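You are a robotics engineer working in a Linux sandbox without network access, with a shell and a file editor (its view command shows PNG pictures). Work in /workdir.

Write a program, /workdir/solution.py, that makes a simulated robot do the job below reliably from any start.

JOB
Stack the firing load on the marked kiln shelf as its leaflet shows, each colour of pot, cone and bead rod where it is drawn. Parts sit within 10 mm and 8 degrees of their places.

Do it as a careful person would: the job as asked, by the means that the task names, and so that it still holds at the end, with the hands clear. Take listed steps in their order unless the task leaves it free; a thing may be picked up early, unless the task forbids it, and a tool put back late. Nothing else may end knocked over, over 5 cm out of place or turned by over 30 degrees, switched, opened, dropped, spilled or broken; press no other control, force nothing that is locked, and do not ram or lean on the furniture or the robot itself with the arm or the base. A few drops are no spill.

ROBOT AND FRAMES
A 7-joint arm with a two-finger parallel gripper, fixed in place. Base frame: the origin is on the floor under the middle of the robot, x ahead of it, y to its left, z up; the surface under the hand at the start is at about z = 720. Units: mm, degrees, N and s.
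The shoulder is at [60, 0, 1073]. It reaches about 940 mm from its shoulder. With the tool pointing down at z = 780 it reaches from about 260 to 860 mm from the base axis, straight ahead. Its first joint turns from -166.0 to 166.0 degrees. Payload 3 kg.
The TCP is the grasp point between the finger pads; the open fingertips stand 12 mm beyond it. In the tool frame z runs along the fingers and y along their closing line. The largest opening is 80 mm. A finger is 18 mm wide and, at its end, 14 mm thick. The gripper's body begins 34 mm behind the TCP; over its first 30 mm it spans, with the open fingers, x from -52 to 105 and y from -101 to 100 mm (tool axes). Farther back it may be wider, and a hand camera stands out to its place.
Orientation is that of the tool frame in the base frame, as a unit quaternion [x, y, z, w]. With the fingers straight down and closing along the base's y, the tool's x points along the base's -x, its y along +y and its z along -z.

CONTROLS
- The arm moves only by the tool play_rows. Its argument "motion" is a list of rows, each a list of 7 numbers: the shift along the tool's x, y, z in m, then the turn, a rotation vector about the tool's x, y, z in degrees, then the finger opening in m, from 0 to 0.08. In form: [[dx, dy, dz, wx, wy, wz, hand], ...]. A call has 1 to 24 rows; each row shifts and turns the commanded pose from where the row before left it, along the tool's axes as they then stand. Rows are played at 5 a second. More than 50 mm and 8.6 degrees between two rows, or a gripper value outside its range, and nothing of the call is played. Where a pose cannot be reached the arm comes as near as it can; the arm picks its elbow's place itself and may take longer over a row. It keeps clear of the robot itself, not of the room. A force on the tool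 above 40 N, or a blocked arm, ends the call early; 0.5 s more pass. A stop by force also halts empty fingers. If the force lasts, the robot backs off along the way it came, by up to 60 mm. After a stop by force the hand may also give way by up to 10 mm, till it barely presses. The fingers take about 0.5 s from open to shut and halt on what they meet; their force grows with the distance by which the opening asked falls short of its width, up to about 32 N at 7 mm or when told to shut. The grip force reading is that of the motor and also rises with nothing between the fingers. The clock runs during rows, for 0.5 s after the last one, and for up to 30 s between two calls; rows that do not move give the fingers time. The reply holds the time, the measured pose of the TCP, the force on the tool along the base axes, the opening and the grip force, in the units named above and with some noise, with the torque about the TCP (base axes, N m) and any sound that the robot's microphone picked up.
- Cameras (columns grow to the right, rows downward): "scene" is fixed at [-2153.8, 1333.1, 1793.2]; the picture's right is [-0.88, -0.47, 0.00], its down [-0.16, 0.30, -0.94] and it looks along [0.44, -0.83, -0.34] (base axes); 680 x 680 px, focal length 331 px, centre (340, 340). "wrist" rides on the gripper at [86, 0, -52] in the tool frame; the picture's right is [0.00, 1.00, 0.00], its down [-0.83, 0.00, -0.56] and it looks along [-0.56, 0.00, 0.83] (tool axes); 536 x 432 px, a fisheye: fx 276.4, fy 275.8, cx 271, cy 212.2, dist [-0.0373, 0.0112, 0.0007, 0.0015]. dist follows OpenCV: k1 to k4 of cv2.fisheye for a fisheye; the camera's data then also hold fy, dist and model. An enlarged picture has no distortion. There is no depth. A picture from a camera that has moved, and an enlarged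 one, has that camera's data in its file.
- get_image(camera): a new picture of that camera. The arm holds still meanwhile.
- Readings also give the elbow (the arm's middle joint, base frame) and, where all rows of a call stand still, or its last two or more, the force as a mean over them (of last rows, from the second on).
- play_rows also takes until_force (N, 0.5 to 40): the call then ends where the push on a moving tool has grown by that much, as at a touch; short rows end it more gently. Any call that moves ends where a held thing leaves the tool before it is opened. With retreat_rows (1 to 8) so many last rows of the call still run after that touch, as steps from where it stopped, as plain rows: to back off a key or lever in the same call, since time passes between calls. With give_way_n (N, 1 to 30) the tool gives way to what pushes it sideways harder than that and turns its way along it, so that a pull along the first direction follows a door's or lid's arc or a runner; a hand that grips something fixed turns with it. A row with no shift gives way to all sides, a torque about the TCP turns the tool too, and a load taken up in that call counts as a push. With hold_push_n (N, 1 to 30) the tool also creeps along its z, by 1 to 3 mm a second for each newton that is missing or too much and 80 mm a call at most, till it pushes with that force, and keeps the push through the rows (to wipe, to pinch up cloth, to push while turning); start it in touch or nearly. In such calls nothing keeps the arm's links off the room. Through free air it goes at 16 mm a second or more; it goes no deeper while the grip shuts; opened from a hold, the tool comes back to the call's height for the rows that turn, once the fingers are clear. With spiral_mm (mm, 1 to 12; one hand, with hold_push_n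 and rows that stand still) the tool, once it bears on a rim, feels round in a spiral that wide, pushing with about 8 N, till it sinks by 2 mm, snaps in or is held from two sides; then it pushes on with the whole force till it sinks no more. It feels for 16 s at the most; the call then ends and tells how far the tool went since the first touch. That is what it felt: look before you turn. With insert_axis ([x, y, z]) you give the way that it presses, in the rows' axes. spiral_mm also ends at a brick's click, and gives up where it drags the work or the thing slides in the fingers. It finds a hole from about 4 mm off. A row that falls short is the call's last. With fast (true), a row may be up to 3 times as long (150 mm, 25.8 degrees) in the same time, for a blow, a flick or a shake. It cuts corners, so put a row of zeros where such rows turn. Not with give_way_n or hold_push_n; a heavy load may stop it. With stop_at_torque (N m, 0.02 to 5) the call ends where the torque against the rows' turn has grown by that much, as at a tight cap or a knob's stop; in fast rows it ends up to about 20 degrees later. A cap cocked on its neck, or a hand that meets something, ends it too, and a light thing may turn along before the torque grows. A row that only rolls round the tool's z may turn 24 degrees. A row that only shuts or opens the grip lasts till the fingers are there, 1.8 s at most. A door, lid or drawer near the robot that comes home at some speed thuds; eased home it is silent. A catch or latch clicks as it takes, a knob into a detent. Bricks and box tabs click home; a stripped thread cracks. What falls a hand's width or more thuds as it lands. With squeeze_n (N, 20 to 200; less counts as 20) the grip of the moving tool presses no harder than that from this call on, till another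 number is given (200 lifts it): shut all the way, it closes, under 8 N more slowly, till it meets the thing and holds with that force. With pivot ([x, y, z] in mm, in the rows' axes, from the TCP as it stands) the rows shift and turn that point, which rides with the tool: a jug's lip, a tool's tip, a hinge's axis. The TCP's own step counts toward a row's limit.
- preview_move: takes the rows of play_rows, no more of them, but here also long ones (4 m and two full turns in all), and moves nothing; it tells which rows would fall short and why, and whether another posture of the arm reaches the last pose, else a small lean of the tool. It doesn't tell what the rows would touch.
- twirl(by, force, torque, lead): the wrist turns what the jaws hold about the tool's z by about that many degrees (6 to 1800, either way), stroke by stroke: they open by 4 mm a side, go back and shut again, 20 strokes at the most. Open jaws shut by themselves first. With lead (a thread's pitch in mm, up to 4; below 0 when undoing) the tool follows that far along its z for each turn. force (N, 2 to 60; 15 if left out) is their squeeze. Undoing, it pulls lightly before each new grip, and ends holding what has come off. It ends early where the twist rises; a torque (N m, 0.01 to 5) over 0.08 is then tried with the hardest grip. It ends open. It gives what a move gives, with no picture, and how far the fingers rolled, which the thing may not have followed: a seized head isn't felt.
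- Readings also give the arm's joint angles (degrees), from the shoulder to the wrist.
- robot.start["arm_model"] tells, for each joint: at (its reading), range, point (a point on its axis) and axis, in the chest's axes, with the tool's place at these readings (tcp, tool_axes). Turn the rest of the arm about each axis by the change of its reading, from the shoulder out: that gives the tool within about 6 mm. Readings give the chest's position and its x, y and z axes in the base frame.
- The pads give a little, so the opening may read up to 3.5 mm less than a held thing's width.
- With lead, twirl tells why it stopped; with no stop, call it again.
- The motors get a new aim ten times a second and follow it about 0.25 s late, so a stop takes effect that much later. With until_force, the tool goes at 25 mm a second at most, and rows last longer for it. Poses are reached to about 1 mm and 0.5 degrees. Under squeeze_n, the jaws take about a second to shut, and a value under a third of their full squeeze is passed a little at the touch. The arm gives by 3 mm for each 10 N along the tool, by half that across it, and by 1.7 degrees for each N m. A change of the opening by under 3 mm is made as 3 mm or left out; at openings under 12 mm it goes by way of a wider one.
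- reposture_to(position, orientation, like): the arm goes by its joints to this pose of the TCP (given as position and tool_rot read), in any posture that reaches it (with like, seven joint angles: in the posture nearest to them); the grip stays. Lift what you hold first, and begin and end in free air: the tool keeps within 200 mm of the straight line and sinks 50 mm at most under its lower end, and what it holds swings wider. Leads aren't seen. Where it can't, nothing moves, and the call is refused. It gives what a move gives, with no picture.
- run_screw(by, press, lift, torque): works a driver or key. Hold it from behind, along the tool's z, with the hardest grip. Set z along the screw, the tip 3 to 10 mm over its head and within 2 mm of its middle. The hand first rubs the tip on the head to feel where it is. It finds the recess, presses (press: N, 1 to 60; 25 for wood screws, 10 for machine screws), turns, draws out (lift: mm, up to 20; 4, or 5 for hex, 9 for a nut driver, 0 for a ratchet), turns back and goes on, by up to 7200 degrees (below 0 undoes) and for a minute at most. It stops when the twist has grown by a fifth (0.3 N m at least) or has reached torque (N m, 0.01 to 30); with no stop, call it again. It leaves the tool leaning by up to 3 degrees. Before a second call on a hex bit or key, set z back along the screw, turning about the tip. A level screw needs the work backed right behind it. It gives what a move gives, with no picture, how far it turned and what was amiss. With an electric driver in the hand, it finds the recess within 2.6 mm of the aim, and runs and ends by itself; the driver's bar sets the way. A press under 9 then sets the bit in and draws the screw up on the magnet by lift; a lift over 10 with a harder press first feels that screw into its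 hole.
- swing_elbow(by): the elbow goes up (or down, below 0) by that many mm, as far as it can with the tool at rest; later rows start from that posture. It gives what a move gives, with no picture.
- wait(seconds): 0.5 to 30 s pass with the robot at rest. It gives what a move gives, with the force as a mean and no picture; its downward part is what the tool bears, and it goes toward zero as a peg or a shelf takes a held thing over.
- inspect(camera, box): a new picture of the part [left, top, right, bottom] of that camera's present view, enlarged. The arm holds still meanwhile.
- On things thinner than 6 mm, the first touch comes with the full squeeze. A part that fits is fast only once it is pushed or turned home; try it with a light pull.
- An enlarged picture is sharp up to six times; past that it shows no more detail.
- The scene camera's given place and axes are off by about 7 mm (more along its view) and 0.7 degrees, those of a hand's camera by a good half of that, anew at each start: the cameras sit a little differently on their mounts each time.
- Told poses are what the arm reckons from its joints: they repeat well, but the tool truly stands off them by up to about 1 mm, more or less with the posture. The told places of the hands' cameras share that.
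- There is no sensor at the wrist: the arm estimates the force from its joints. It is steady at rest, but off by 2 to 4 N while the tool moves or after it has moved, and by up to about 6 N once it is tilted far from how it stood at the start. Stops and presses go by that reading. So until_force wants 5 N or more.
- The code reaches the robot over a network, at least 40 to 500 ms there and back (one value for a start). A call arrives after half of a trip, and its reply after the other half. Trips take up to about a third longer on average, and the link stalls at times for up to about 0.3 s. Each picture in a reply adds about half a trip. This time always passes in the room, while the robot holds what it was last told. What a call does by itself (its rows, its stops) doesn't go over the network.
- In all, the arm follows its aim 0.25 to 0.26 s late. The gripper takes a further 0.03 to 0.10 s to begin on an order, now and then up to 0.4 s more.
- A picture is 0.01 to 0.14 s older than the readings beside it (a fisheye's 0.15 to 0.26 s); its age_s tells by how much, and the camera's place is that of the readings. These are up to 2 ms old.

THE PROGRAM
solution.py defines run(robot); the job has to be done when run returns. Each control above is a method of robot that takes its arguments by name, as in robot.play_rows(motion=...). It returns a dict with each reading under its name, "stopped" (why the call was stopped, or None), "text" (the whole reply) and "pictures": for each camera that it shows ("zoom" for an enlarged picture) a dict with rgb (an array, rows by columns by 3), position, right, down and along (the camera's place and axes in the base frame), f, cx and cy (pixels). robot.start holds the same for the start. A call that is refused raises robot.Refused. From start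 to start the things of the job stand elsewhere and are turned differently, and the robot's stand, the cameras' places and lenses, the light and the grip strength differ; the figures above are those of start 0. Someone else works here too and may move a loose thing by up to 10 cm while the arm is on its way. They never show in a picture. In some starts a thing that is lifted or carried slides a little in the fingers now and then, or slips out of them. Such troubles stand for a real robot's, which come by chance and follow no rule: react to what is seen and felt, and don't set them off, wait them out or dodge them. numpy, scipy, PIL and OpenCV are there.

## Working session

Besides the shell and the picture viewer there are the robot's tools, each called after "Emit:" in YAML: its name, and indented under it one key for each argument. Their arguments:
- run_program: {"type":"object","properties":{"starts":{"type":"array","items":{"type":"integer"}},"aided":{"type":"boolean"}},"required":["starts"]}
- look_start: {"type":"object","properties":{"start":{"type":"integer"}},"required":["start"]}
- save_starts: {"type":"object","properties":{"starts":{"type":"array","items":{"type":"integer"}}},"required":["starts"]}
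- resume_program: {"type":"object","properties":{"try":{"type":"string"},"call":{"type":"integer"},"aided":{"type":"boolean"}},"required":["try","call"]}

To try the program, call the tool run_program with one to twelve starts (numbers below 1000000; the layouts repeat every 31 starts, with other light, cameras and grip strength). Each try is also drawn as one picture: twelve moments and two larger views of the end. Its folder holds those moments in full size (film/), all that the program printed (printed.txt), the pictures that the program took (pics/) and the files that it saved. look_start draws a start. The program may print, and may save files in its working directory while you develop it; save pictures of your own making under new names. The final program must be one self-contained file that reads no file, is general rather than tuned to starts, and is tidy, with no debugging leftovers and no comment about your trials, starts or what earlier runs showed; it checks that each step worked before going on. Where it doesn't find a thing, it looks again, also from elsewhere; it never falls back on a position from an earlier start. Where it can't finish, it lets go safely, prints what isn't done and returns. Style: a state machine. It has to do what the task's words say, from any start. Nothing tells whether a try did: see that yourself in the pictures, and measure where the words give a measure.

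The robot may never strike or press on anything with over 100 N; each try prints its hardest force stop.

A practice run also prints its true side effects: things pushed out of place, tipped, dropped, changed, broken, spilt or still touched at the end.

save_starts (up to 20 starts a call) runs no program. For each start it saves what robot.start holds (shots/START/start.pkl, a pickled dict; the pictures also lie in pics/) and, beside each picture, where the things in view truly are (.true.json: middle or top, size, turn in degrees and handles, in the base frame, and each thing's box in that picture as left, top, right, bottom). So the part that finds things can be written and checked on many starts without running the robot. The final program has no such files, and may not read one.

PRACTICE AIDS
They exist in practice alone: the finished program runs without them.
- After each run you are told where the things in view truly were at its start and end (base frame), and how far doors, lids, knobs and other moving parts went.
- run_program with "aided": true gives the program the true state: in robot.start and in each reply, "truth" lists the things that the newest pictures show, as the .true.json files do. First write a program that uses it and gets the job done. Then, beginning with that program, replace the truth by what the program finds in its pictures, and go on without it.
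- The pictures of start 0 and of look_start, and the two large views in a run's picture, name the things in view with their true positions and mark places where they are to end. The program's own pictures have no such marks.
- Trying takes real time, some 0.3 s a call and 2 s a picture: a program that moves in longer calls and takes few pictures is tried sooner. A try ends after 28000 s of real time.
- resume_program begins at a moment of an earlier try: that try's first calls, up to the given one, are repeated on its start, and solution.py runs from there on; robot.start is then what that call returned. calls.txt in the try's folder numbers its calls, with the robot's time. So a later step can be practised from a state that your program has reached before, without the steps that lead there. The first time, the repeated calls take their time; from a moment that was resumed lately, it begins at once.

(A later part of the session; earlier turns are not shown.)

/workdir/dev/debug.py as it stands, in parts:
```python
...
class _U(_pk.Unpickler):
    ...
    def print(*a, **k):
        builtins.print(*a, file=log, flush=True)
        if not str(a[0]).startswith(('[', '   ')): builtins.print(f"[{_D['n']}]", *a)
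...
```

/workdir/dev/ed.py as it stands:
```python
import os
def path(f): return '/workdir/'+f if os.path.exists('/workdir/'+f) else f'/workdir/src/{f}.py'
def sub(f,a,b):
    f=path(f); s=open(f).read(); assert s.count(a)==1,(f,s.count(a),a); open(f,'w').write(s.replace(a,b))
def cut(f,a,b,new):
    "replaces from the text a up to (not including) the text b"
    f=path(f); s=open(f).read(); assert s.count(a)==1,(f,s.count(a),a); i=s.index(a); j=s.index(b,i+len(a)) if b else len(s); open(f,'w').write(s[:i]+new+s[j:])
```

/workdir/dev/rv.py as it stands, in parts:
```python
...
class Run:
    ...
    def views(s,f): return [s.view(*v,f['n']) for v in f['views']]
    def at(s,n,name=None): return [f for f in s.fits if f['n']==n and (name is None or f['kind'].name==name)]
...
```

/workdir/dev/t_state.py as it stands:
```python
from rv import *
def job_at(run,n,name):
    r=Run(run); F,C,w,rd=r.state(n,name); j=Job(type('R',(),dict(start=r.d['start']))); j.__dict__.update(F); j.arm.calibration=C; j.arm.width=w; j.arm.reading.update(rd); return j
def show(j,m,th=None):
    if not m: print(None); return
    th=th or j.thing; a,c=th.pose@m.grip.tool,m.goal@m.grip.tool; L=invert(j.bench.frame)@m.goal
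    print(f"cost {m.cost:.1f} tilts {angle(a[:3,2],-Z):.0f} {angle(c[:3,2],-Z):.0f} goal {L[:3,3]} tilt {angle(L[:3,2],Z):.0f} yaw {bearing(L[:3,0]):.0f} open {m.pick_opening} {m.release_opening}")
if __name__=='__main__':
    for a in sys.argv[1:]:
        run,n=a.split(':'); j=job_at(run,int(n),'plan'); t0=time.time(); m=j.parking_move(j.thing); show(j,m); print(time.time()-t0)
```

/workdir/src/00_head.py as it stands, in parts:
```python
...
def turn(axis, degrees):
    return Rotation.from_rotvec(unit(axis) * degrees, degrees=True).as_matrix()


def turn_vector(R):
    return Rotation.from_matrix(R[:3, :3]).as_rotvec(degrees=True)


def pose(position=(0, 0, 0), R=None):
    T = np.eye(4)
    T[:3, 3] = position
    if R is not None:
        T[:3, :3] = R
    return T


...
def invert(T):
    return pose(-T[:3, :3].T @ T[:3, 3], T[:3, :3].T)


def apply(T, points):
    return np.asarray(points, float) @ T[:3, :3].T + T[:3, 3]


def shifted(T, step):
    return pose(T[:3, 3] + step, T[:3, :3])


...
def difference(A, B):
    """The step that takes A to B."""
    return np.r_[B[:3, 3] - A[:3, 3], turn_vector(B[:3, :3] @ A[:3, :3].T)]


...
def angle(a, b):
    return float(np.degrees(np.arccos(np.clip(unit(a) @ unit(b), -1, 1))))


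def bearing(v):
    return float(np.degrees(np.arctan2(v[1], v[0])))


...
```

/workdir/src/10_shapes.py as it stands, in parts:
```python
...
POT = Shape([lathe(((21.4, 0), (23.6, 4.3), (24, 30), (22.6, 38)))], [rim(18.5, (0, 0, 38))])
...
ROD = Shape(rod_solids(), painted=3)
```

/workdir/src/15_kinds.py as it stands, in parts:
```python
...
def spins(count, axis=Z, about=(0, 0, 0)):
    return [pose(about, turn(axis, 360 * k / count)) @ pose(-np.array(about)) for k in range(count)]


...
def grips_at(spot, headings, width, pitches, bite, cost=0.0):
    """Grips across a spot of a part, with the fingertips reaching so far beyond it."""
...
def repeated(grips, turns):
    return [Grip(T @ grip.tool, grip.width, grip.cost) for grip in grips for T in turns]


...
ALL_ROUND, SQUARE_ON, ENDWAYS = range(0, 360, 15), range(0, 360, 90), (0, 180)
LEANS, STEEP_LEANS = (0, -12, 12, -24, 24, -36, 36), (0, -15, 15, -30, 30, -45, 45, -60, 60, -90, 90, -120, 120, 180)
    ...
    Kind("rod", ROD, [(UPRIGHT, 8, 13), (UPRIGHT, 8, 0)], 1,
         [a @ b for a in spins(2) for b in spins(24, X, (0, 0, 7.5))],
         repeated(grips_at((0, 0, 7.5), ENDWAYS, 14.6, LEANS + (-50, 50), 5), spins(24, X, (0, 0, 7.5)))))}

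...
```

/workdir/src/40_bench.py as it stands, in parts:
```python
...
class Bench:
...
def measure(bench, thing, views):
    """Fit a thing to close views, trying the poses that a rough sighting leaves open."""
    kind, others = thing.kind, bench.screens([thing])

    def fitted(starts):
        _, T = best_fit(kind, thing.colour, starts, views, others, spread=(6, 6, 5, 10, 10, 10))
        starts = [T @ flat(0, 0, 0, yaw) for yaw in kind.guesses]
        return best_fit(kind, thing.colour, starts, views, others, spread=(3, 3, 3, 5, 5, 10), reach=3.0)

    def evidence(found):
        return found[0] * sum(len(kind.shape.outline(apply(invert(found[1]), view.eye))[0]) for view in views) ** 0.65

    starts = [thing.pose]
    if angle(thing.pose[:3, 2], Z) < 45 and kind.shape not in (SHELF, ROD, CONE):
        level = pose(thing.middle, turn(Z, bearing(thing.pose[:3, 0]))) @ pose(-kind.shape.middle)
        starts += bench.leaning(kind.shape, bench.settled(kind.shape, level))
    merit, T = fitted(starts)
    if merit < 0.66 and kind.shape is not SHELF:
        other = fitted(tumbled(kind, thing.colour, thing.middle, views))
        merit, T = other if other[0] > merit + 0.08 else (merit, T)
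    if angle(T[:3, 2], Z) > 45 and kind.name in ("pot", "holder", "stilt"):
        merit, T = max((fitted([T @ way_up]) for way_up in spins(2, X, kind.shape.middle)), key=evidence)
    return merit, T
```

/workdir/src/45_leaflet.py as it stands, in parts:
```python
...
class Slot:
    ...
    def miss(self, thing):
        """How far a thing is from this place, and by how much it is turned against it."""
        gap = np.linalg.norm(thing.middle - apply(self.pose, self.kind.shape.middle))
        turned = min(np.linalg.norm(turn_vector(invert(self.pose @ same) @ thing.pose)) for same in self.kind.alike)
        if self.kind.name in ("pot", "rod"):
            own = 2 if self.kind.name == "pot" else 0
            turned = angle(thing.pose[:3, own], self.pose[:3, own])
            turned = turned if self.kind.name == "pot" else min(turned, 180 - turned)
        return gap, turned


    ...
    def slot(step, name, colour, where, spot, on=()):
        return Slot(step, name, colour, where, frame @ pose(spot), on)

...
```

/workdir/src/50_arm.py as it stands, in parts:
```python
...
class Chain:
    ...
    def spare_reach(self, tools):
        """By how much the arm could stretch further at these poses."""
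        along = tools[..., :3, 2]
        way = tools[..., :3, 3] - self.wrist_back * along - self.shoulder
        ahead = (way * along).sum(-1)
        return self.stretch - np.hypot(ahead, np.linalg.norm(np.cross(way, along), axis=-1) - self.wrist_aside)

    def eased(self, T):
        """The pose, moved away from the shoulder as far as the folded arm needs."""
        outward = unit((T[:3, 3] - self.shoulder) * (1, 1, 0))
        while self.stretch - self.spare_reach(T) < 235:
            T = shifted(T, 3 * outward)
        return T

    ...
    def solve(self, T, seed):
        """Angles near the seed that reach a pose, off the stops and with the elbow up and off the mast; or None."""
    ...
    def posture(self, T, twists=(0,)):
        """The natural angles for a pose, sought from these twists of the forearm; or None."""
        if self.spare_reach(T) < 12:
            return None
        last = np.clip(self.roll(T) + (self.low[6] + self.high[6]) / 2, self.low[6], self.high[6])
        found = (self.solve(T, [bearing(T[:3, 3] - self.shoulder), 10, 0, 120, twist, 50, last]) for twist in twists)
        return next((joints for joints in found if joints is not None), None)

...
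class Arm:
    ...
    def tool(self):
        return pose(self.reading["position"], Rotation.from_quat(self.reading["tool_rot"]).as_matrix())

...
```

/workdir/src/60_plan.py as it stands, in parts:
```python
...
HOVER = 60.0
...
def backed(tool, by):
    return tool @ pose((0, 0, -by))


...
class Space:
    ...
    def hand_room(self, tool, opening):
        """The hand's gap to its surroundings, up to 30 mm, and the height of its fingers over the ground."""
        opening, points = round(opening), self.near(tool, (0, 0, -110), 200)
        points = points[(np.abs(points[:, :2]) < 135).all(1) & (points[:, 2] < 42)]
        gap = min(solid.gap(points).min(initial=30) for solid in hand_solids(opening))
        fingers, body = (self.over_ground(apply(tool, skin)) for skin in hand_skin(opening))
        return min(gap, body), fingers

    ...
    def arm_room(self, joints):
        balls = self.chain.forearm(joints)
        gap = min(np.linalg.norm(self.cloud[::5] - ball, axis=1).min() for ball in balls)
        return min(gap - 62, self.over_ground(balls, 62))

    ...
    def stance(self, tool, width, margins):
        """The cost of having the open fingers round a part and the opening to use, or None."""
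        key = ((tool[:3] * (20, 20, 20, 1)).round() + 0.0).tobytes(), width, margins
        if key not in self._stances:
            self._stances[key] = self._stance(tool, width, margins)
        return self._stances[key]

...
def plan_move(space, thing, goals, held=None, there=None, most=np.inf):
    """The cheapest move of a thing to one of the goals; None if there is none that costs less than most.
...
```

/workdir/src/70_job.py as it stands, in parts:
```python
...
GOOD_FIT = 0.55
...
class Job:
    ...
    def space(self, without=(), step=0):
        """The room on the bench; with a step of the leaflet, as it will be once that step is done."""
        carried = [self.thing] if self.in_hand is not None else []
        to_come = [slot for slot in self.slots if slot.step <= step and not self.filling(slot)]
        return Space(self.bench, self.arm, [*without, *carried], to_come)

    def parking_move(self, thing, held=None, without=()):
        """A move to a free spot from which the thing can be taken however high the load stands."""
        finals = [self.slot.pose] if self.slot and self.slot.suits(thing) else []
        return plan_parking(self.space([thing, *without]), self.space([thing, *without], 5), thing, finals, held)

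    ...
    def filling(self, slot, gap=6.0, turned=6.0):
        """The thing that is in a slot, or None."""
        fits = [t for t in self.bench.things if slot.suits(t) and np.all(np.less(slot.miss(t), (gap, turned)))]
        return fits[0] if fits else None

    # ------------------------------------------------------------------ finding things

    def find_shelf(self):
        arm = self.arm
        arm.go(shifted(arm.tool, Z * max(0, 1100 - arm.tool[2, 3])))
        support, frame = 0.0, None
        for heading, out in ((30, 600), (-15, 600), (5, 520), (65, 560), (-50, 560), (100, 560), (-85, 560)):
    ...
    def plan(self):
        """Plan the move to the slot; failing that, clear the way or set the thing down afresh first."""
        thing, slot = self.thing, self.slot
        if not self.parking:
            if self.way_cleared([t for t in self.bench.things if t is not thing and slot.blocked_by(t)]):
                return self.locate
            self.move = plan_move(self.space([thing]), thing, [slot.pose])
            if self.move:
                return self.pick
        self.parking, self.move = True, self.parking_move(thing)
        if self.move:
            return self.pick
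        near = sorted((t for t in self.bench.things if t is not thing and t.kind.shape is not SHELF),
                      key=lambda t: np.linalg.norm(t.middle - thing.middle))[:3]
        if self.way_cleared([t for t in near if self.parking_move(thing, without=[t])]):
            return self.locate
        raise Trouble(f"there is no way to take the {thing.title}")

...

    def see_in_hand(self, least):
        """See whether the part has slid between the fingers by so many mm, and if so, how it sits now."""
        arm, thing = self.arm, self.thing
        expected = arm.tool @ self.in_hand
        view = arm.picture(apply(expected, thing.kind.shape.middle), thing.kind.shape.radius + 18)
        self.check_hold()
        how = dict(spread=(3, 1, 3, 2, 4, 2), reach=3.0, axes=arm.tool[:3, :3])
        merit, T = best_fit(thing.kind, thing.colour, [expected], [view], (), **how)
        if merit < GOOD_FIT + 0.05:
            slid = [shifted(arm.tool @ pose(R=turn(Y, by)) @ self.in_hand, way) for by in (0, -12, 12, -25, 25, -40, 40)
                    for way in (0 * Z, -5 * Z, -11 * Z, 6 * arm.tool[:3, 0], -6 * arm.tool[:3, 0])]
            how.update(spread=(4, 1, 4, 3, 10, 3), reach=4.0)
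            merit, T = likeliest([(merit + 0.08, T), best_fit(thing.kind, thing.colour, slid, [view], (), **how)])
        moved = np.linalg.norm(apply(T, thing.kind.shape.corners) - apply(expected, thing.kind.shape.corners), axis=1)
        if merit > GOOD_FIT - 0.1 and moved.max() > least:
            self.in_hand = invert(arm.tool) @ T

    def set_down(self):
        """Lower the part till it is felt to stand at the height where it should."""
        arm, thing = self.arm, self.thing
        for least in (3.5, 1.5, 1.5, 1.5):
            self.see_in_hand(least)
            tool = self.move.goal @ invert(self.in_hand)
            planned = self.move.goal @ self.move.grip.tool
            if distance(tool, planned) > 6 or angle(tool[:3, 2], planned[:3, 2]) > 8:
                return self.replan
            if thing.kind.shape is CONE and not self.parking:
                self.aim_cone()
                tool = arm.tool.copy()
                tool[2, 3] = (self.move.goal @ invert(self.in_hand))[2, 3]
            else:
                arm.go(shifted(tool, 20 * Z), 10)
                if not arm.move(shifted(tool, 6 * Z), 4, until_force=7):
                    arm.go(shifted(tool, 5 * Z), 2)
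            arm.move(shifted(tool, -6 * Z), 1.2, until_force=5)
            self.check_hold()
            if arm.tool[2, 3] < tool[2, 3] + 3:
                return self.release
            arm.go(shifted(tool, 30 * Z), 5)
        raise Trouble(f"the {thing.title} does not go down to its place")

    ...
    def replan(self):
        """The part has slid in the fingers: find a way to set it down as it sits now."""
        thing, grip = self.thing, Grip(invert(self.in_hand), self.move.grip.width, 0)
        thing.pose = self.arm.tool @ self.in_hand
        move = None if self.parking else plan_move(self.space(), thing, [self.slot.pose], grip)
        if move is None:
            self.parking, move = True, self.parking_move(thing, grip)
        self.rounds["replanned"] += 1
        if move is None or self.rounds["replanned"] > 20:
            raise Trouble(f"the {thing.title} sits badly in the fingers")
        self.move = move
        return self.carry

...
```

```bash
cd /workdir/dev && export OMP_NUM_THREADS=1 && cat > t_rod.py <<'EOF'
from t_state import *
run,n=sys.argv[1],int(sys.argv[2])
j=job_at(run,n,'plan'); th=j.thing; F=invert(j.bench.frame); c=j.arm.chain
for t in j.bench.things:
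    if apply(F,t.middle)[2]>75: print(t.title,apply(F,t.middle),round(angle(t.pose[:3,2],Z),1),round(bearing((F@t.pose)[:3,0]),1))
sp=j.space([th]); print(j.slot.title, len(j.arm.balks))
for head in (0,180):
  for pitch in (0,-12,12,-24,24,-36,36):
    row=[]
    for roll in (-45,-30,-15,0,15,30,45):
        g=grips_at((0,0,7.5),[head],14.6,[pitch],5)[0]; T=j.slot.pose@pose((0,0,7.5),turn(X,roll))@pose((0,0,-7.5))@g.tool
        s=sp.stance(T,14.6,(10,6,3.5)); row.append('%5.1f/%4s'%(sp.hand_room(T,18)[0], 'no' if s is None else '%.0f'%s[0]))
    print(head,'%3d'%pitch,' '.join(row))
EOF
python3 t_rod.py 023_start88 593; grep -h -A3 "locate purple" ../runs/023*/log.txt ../runs/018*/log.txt | grep cost | awk '{print $2,$5,$11,$13}' | tr '\n' ';'
```

```text
tan rack [  1.44  36.77 100.97] 0.1 179.9
clay holder [  0.39 -49.43  87.44] 0.0 -179.5
red cone [-31.3  -49.23 112.65] 0.0 118.9
yellow cone [  0.21 -49.07 112.59] 0.0 118.1
grey cone [ 31.79 -49.42 112.5 ] 0.1 -1.7
orange rod [ -0.69  19.87 116.34] 15.0 0.0
purple rod (back) 0
0   0   7.7/  no   3.8/  no   0.2/  no  -1.1/  no  -9.9/  no -29.6/  no -32.0/  no
0 -12   5.8/  no   2.7/  no  -0.1/  no  -1.3/  no -13.3/  no -22.3/  no -24.0/  no
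0  12   5.3/  no   2.4/  no  -0.0/  no  -1.2/  no -13.4/  no -21.3/  no -23.5/  no
0 -24   4.6/  no   1.3/  no  -0.4/  no  -1.5/  no -13.3/  no -29.3/  no -32.0/  no
0  24   4.6/  no   0.7/  no  -0.3/  no  -1.4/  no -13.5/  no -29.5/  no -32.0/  no
0 -36  -0.4/  no   0.2/  no  -0.8/  no  -1.7/  no -13.3/  no -24.2/  no -25.8/  no
0  36  -0.0/  no   0.4/  no  -0.6/  no  -1.6/  no -13.5/  no -24.3/  no -25.6/  no
180   0   0.2/  no   3.8/  no   0.2/  no  -1.1/  no -10.5/  no -31.0/  no -32.0/  no
180 -12   0.2/  no   2.4/  no  -0.0/  no  -1.2/  no -14.1/  no -21.3/  no -23.5/  no
180  12   0.6/  no   2.7/  no  -0.1/  no  -1.3/  no -14.1/  no -22.3/  no -24.0/  no
180 -24  -0.1/  no   0.7/  no  -0.3/  no  -1.4/  no -17.5/  no -31.9/  no -32.0/  no
180  24   3.8/  no   1.3/  no  -0.4/  no  -1.5/  no -17.2/  no -32.0/  no -32.0/  no
180 -36  -0.0/  no   0.4/  no  -0.6/  no  -1.6/  no -17.5/  no -26.4/  no -28.1/  no
180  36  -2.1/  no   0.2/  no  -0.8/  no  -1.7/  no -17.2/  no -26.5/  no -27.9/  no
21.8 30 24.6 False;46.7 38 18.1 False;23.6 30 24.6 False;22.3 30 24.6 False;24.8 30 24.6 False;24.5 30 24.6 False;22.6 30 24.6 False;25.6 30 24.6 False;21.8 30 24.6 False;24.0 30 24.6 False;30.5 32 24.6 False;1.5 0 24.6 True;4.1 0 24.6 True;2.1 0 24.6 True;1.2 0 24.6 True;1.1 0 24.6 True;1.1 0 24.6 True;23.3 30 24.6 False;22.8 30 24.6 False;21.4 30 24.6 False;23.0 30 24.6 False;23.1 30 24.6 False;24.0 30 24.6 False;21.1 30 24.6 False;21.0 30 24.6 False;23.5 30 24.6 False;22.3 30 24.6 False;23.3 30 24.6 False;24.8 30 24.6 False;
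```

```bash
cd /workdir/dev && export OMP_NUM_THREADS=1 && cat >> t_rod.py <<'EOF'
for head in (0,180):
  for roll in (-45,-30,-22,-15):
    g=grips_at((0,0,7.5),[head],14.6,[0],5)[0]; tool=j.slot.pose@pose((0,0,7.5),turn(X,roll))@pose((0,0,-7.5))@g.tool
    way = [c.eased(backed(tool, HOVER)), backed(tool, 22), c.eased(shifted(tool, 40 * Z))]
    q=c.posture(way[0]); print(head,roll,'roll %.0f'%c.roll(tool),[round(float(c.spare_reach(T))) for T in [shifted(way[0], 80 * Z), *way, tool]], q, np.round([sp.hand_room(T,18)[0] for T in way],1))
    for T in [shifted(way[0], 80 * Z), *way, tool]:
        q=None if q is None else c.solve(T,q); print('      ',q,None if q is None else round(sp.arm_room(q)))
EOF
python3 t_rod.py 023_start88 593 | tail -48
```

```text
0 -45 roll 122 [-77, -69, -42, -28, -27] None [ 5.  14.1 30. ]
       None None
       None None
       None None
       None None
       None None
0 -30 roll 122 [-13, -2, 19, 28, 30] None [30.  24.8 30. ]
       None None
       None None
       None None
       None None
       None None
0 -22 roll 122 [24, 36, 53, 60, 62] [38.24 49.79 -7.22 63.43  0.81 88.53 77.22] [30.  20.9 30. ]
       [38.44 47.12 -8.12 56.39  0.98 98.25 76.61] 254
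       [39.3  49.91 -8.96 63.43  2.03 88.55 76.65] 202
       [40.14 48.66 -9.78 71.1   2.56 82.22 76.3 ] 181
       [40.34 45.37 -9.94 73.92  2.18 82.67 76.17] 199
       [ 40.57  48.46 -10.23  74.69   2.92  78.89  76.07] 160
0 -15 roll 122 [57, 70, 83, 87, 89] [38.58 41.34 -7.32 78.08  1.62 75.48 76.73] [30.  17.2 30. ]
       [39.13 37.34 -8.36 72.93  1.65 84.66 76.34] 280
       [40.02 41.48 -9.29 78.07  2.92 75.52 76.03] 213
       [ 40.7   42.29 -10.05  82.51   3.68  70.38  75.56] 175
       [ 40.76  39.73 -10.12  83.99   3.28  71.43  75.56] 192
       [ 41.08  43.06 -10.48  84.62   4.2   67.56  75.25] 153
180 -45 roll -58 [-77, -69, -42, -28, -27] None [-2.9 -2.9 24.7]
       None None
       None None
       None None
       None None
       None None
180 -30 roll -58 [-13, -2, 19, 28, 30] None [30.  24.8 30. ]
       None None
       None None
       None None
       None None
       None None
180 -22 roll -58 [24, 36, 53, 60, 62] [  33.84   49.62   -0.06   63.35   -4.18   88.64 -100.42] [30.  20.9 30. ]
       [  33.89   46.93   -0.01   56.3    -4.23   98.36 -101.04] 257
       [  33.78   49.62    0.04   63.35   -4.25   88.64 -100.39] 206
       [  33.52   48.27    0.03   71.03   -4.38   82.31 -100.16] 182
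       [  33.39   44.97    0.03   73.85   -4.42   82.78 -100.31] 201
       [  33.35   48.02    0.03   74.63   -4.49   78.97 -100.04] 161
180 -15 roll -58 [57, 70, 83, 87, 89] [  33.22   41.14    0.02   78.02   -3.17   75.54 -100.69] [30.  17.2 30. ]
       [  33.27   37.11    0.04   72.87   -3.08   84.72 -101.13] 283
       [  33.21   41.14    0.04   78.02   -3.19   75.54 -100.68] 213
       [  33.02   41.86    0.02   82.47   -3.32   70.38 -100.56] 176
       [  32.92   39.31    0.03   83.95   -3.33   71.44 -100.7 ] 192
       [  32.89   42.58    0.03   84.59   -3.42   67.54 -100.48] 154
```

```bash
cd /workdir && cat > /tmp/e.py <<'EOF'
import sys; sys.path.insert(0,'dev')
from ed import *
sub('15_kinds', '''         [a @ b for a in spins(2) for b in spins(24, X, (0, 0, 7.5))],
         repeated(grips_at((0, 0, 7.5), ENDWAYS, 14.6, LEANS + (-50, 50), 5), spins(24, X, (0, 0, 7.5)))))}''',
'''         [a @ b for a in spins(2) for b in spins(48, X, ROD.middle)],
         repeated(grips_at(ROD.middle, ENDWAYS, 14.6, LEANS + (-50, 50), 5)
                  + grips_at(ROD.middle, ENDWAYS, 14.6, LEANS[:3], 3, 15), spins(24, X, ROD.middle))))}''')
sub('40_bench', '''        merit, T = max((fitted([T @ way_up]) for way_up in spins(2, X, kind.shape.middle)), key=evidence)
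''', '''        merit, T = max((fitted([T @ way_up]) for way_up in spins(2, X, kind.shape.middle)), key=evidence)
    if kind.shape is ROD:
        T = max((T @ roll for roll in spins(360, X, ROD.middle)), key=lambda rolled: rolled[2, 2])
''')
sub('45_leaflet', '''        turned = min(np.linalg.norm(turn_vector(invert(self.pose @ same) @ thing.pose)) for same in self.kind.alike)
        if self.kind.name in ("pot", "rod"):
            own = 2 if self.kind.name == "pot" else 0
            turned = angle(thing.pose[:3, own], self.pose[:3, own])
            turned = turned if self.kind.name == "pot" else min(turned, 180 - turned)
        return gap, turned
''', '''        if self.kind.shape is POT:
            return gap, angle(thing.pose[:3, 2], self.pose[:3, 2])
        if self.kind.shape is ROD:
            return gap, min(angle(thing.pose[:3, 0], end * self.pose[:3, 0]) for end in (1, -1))
        return gap, min(np.linalg.norm(turn_vector(invert(self.pose @ same) @ thing.pose)) for same in self.kind.alike)
''')
sub('70_job', '''        return fits[0] if fits else None
''', '''        return fits[0] if fits else None

    def seat(self):
        """Where the part of the chosen slot has to go; a rod's place moves with the rack."""
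        slot = self.slot
        rack = slot.kind.shape is ROD and self.filling(slot.on[0])
        return shifted(slot.pose, (rack.pose - slot.on[0].pose)[:3, 3] * (1, 1, 0)) if rack else slot.pose
''')
sub('70_job', "self.move = plan_move(self.space([thing]), thing, [slot.pose])", "self.move = plan_move(self.space([thing]), thing, [self.seat()])")
sub('70_job', "plan_move(self.space(), thing, [self.slot.pose], grip)", "plan_move(self.space(), thing, [self.seat()], grip)")
sub('70_job', "finals = [self.slot.pose] if", "finals = [self.seat()] if")
sub('70_job', '''    def see_in_hand(self, least):
        """See whether the part has slid between the fingers by so many mm, and if so, how it sits now."""''',
'''    def see_in_hand(self, wary):
        """See whether the part has slid between the fingers, and if so, how it sits now."""''')
sub('70_job', "        if merit < GOOD_FIT + 0.05:\n            slid", "        if wary or merit < GOOD_FIT + 0.05:\n            slid")
sub('70_job', "moved.max() > least:", "moved.max() > (1.5 if wary else 3.5):")
sub('70_job', '''        for least in (3.5, 1.5, 1.5, 1.5):
            self.see_in_hand(least)
''', '''        for attempt in range(4):
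            self.see_in_hand(wary=attempt > 0)
''')
EOF
python3 /tmp/e.py; cd dev; export OMP_NUM_THREADS=1; cat > t_hand.py <<'EOF'
# t_hand.py RUN STATE_CALL fitcalls...: replays see_in_hand(wary) on recorded pictures
from t_state import *
run=sys.argv[1]; r=Run(run)
for n in map(int,sys.argv[3:]):
    j=job_at(run,int(sys.argv[2]),'set_down'); f=r.at(n)[0]; v=r.views(f)[0]
    j.arm.reading.update(position=v.tool[:3,3],tool_rot=Rotation.from_matrix(v.tool[:3,:3]).as_quat(),opening=v.opening)
    j.arm.picture=lambda *a:v; before=j.in_hand.copy(); t0=time.time()
    bf=best_fit
    import lib
    def spy(*a,**k):
        m,T=bf(*a,**k); print('    merit %.2f'%m, apply(T,j.thing.kind.shape.middle)-f['truth']['centre'],round(angle(T[:3,2],Z),1)); return m,T
    lib.best_fit=spy
    j.see_in_hand(True); lib.best_fit=bf; print(n,difference(before,j.in_hand),'%.1fs'%(time.time()-t0))
EOF
python3 t_hand.py 023_start26 277 279 285 291;  python3 t_hand.py 018_start133 189 191 198 205
```

```text
    merit 0.72 [ 0.96  0.31 14.32] 0.1
    merit 0.76 [ 0.75  0.6  11.41] 1.0
279 [-1.97 -1.06  1.77  0.15 -0.5   0.42] 0.8s
    merit 0.68 [ 1.26  0.82 13.33] 1.3
    merit 0.78 [0.95 0.66 0.61] 1.9
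285 [-0.18 -0.53 15.48 -0.13  1.51 -0.78] 0.8s
    merit 0.66 [ 0.77  0.87 15.77] 0.7
    merit 0.73 [ 0.72  0.91 11.2 ] 0.4
291 [-0.24 -0.28  0.54 -0.11  1.68 -0.79] 0.8s
    merit 0.69 [-1.46 -1.23  1.04] 1.9
    merit 0.79 [-1.33 -0.1   0.03] 4.3
191 [ 1.84  0.19  2.7   0.02  4.62 -0.08] 0.9s
    merit 0.69 [-1.27 -0.92  1.22] 2.6
    merit 0.78 [-1.24  0.29  0.18] 4.9
198 [1.6  0.26 2.8  0.19 4.61 0.43] 0.9s
    merit 0.69 [-1.46 -0.93  1.05] 2.2
    merit 0.80 [-1.41  0.26  0.03] 4.5
205 [1.77 0.39 2.72 0.12 4.63 0.44] 0.9s
```

```bash
cd /workdir && ls dev src runs && wc -l src/*.py
```

```text
dev:
base.py
build.sh
cal0.pkl
cal1.pkl
cal2.pkl
cal3.pkl
cal4.pkl
cal5.pkl
cal6.pkl
cal7.pkl
cal8.pkl
cal9.pkl
collect.py
debug.py
ed.py
io_.py
leaf0.pkl
leaflet.png
lib.py
m1.png
m2.png
mont.py
plate_test.py
rv.py
scene0.pkl
scene1.pkl
scene2.pkl
scene3.pkl
scene4.pkl
scene5.pkl
scene6.pkl
scene7.pkl
scene8.pkl
scene9.pkl
show.py
solution_v019.py
t_cal.py
t_col.py
t_det.py
t_dims.py
t_far.py
t_fit.py
t_hand.py
t_leaf.py
t_odd.py
t_plan.py
t_pol.py
t_pol2.py
t_r19.py
t_rect.py
t_ref.py
t_ref2.py
t_rod.py
t_route.py
t_route2.py
t_scene.py
t_state.py
t_sur.py
t_table.py
t_tumb.py
tile.py
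v.png
v1.png
v1.py
v2.png

runs:
002_start1
003_start0
004_start0
005_start0
006_start1
007_start1
008_start1
009_start0
009_start5
010_start128
010_start161
010_start195
010_start229
010_start263
010_start32
010_start64
010_start96
011_start1
012_start1
013_start0
013_start2
013_start3
013_start4
014_start0
014_start2
014_start3
014_start5
014_start6
014_start7
014_start8
014_start9
015_start10
015_start101
015_start11
015_start12
015_start13
015_start14
015_start15
015_start3
015_start33
015_start38
015_start40
015_start66
016_start13
016_start3
016_start31
016_start32
016_start35
016_start36
016_start37
016_start39
016_start41
016_start42
016_start43
016_start45
017_start13
017_start3
017_start34
017_start44
017_start62
017_start63
017_start70
017_start73
017_start76
017_start77
017_start97
017_start99
018_start100
018_start106
018_start127
018_start130
018_start133
018_start134
018_start136
018_start159
018_start93
018_start94
018_start95
018_start98
019_start16
019_start17
019_start18
019_start19
019_start20
019_start21
019_start22
019_start23
019_start24
019_start25
019_start26
019_start27
022_start16
022_start18
022_start19
022_start26
023_start19
023_start26
023_start47
023_start48
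023_start49
023_start51
023_start52
023_start53
023_start54
023_start55
023_start57
023_start88

src:
00_head.py
10_shapes.py
15_kinds.py
20_view.py
25_fit.py
30_shelf.py
40_bench.py
45_leaflet.py
50_arm.py
60_plan.py
70_job.py
  104 src/00_head.py
  150 src/10_shapes.py
   92 src/15_kinds.py
  168 src/20_view.py
   56 src/25_fit.py
   75 src/30_shelf.py
  231 src/40_bench.py
  101 src/45_leaflet.py
  174 src/50_arm.py
  218 src/60_plan.py
  590 src/70_job.py
 1959 total
```

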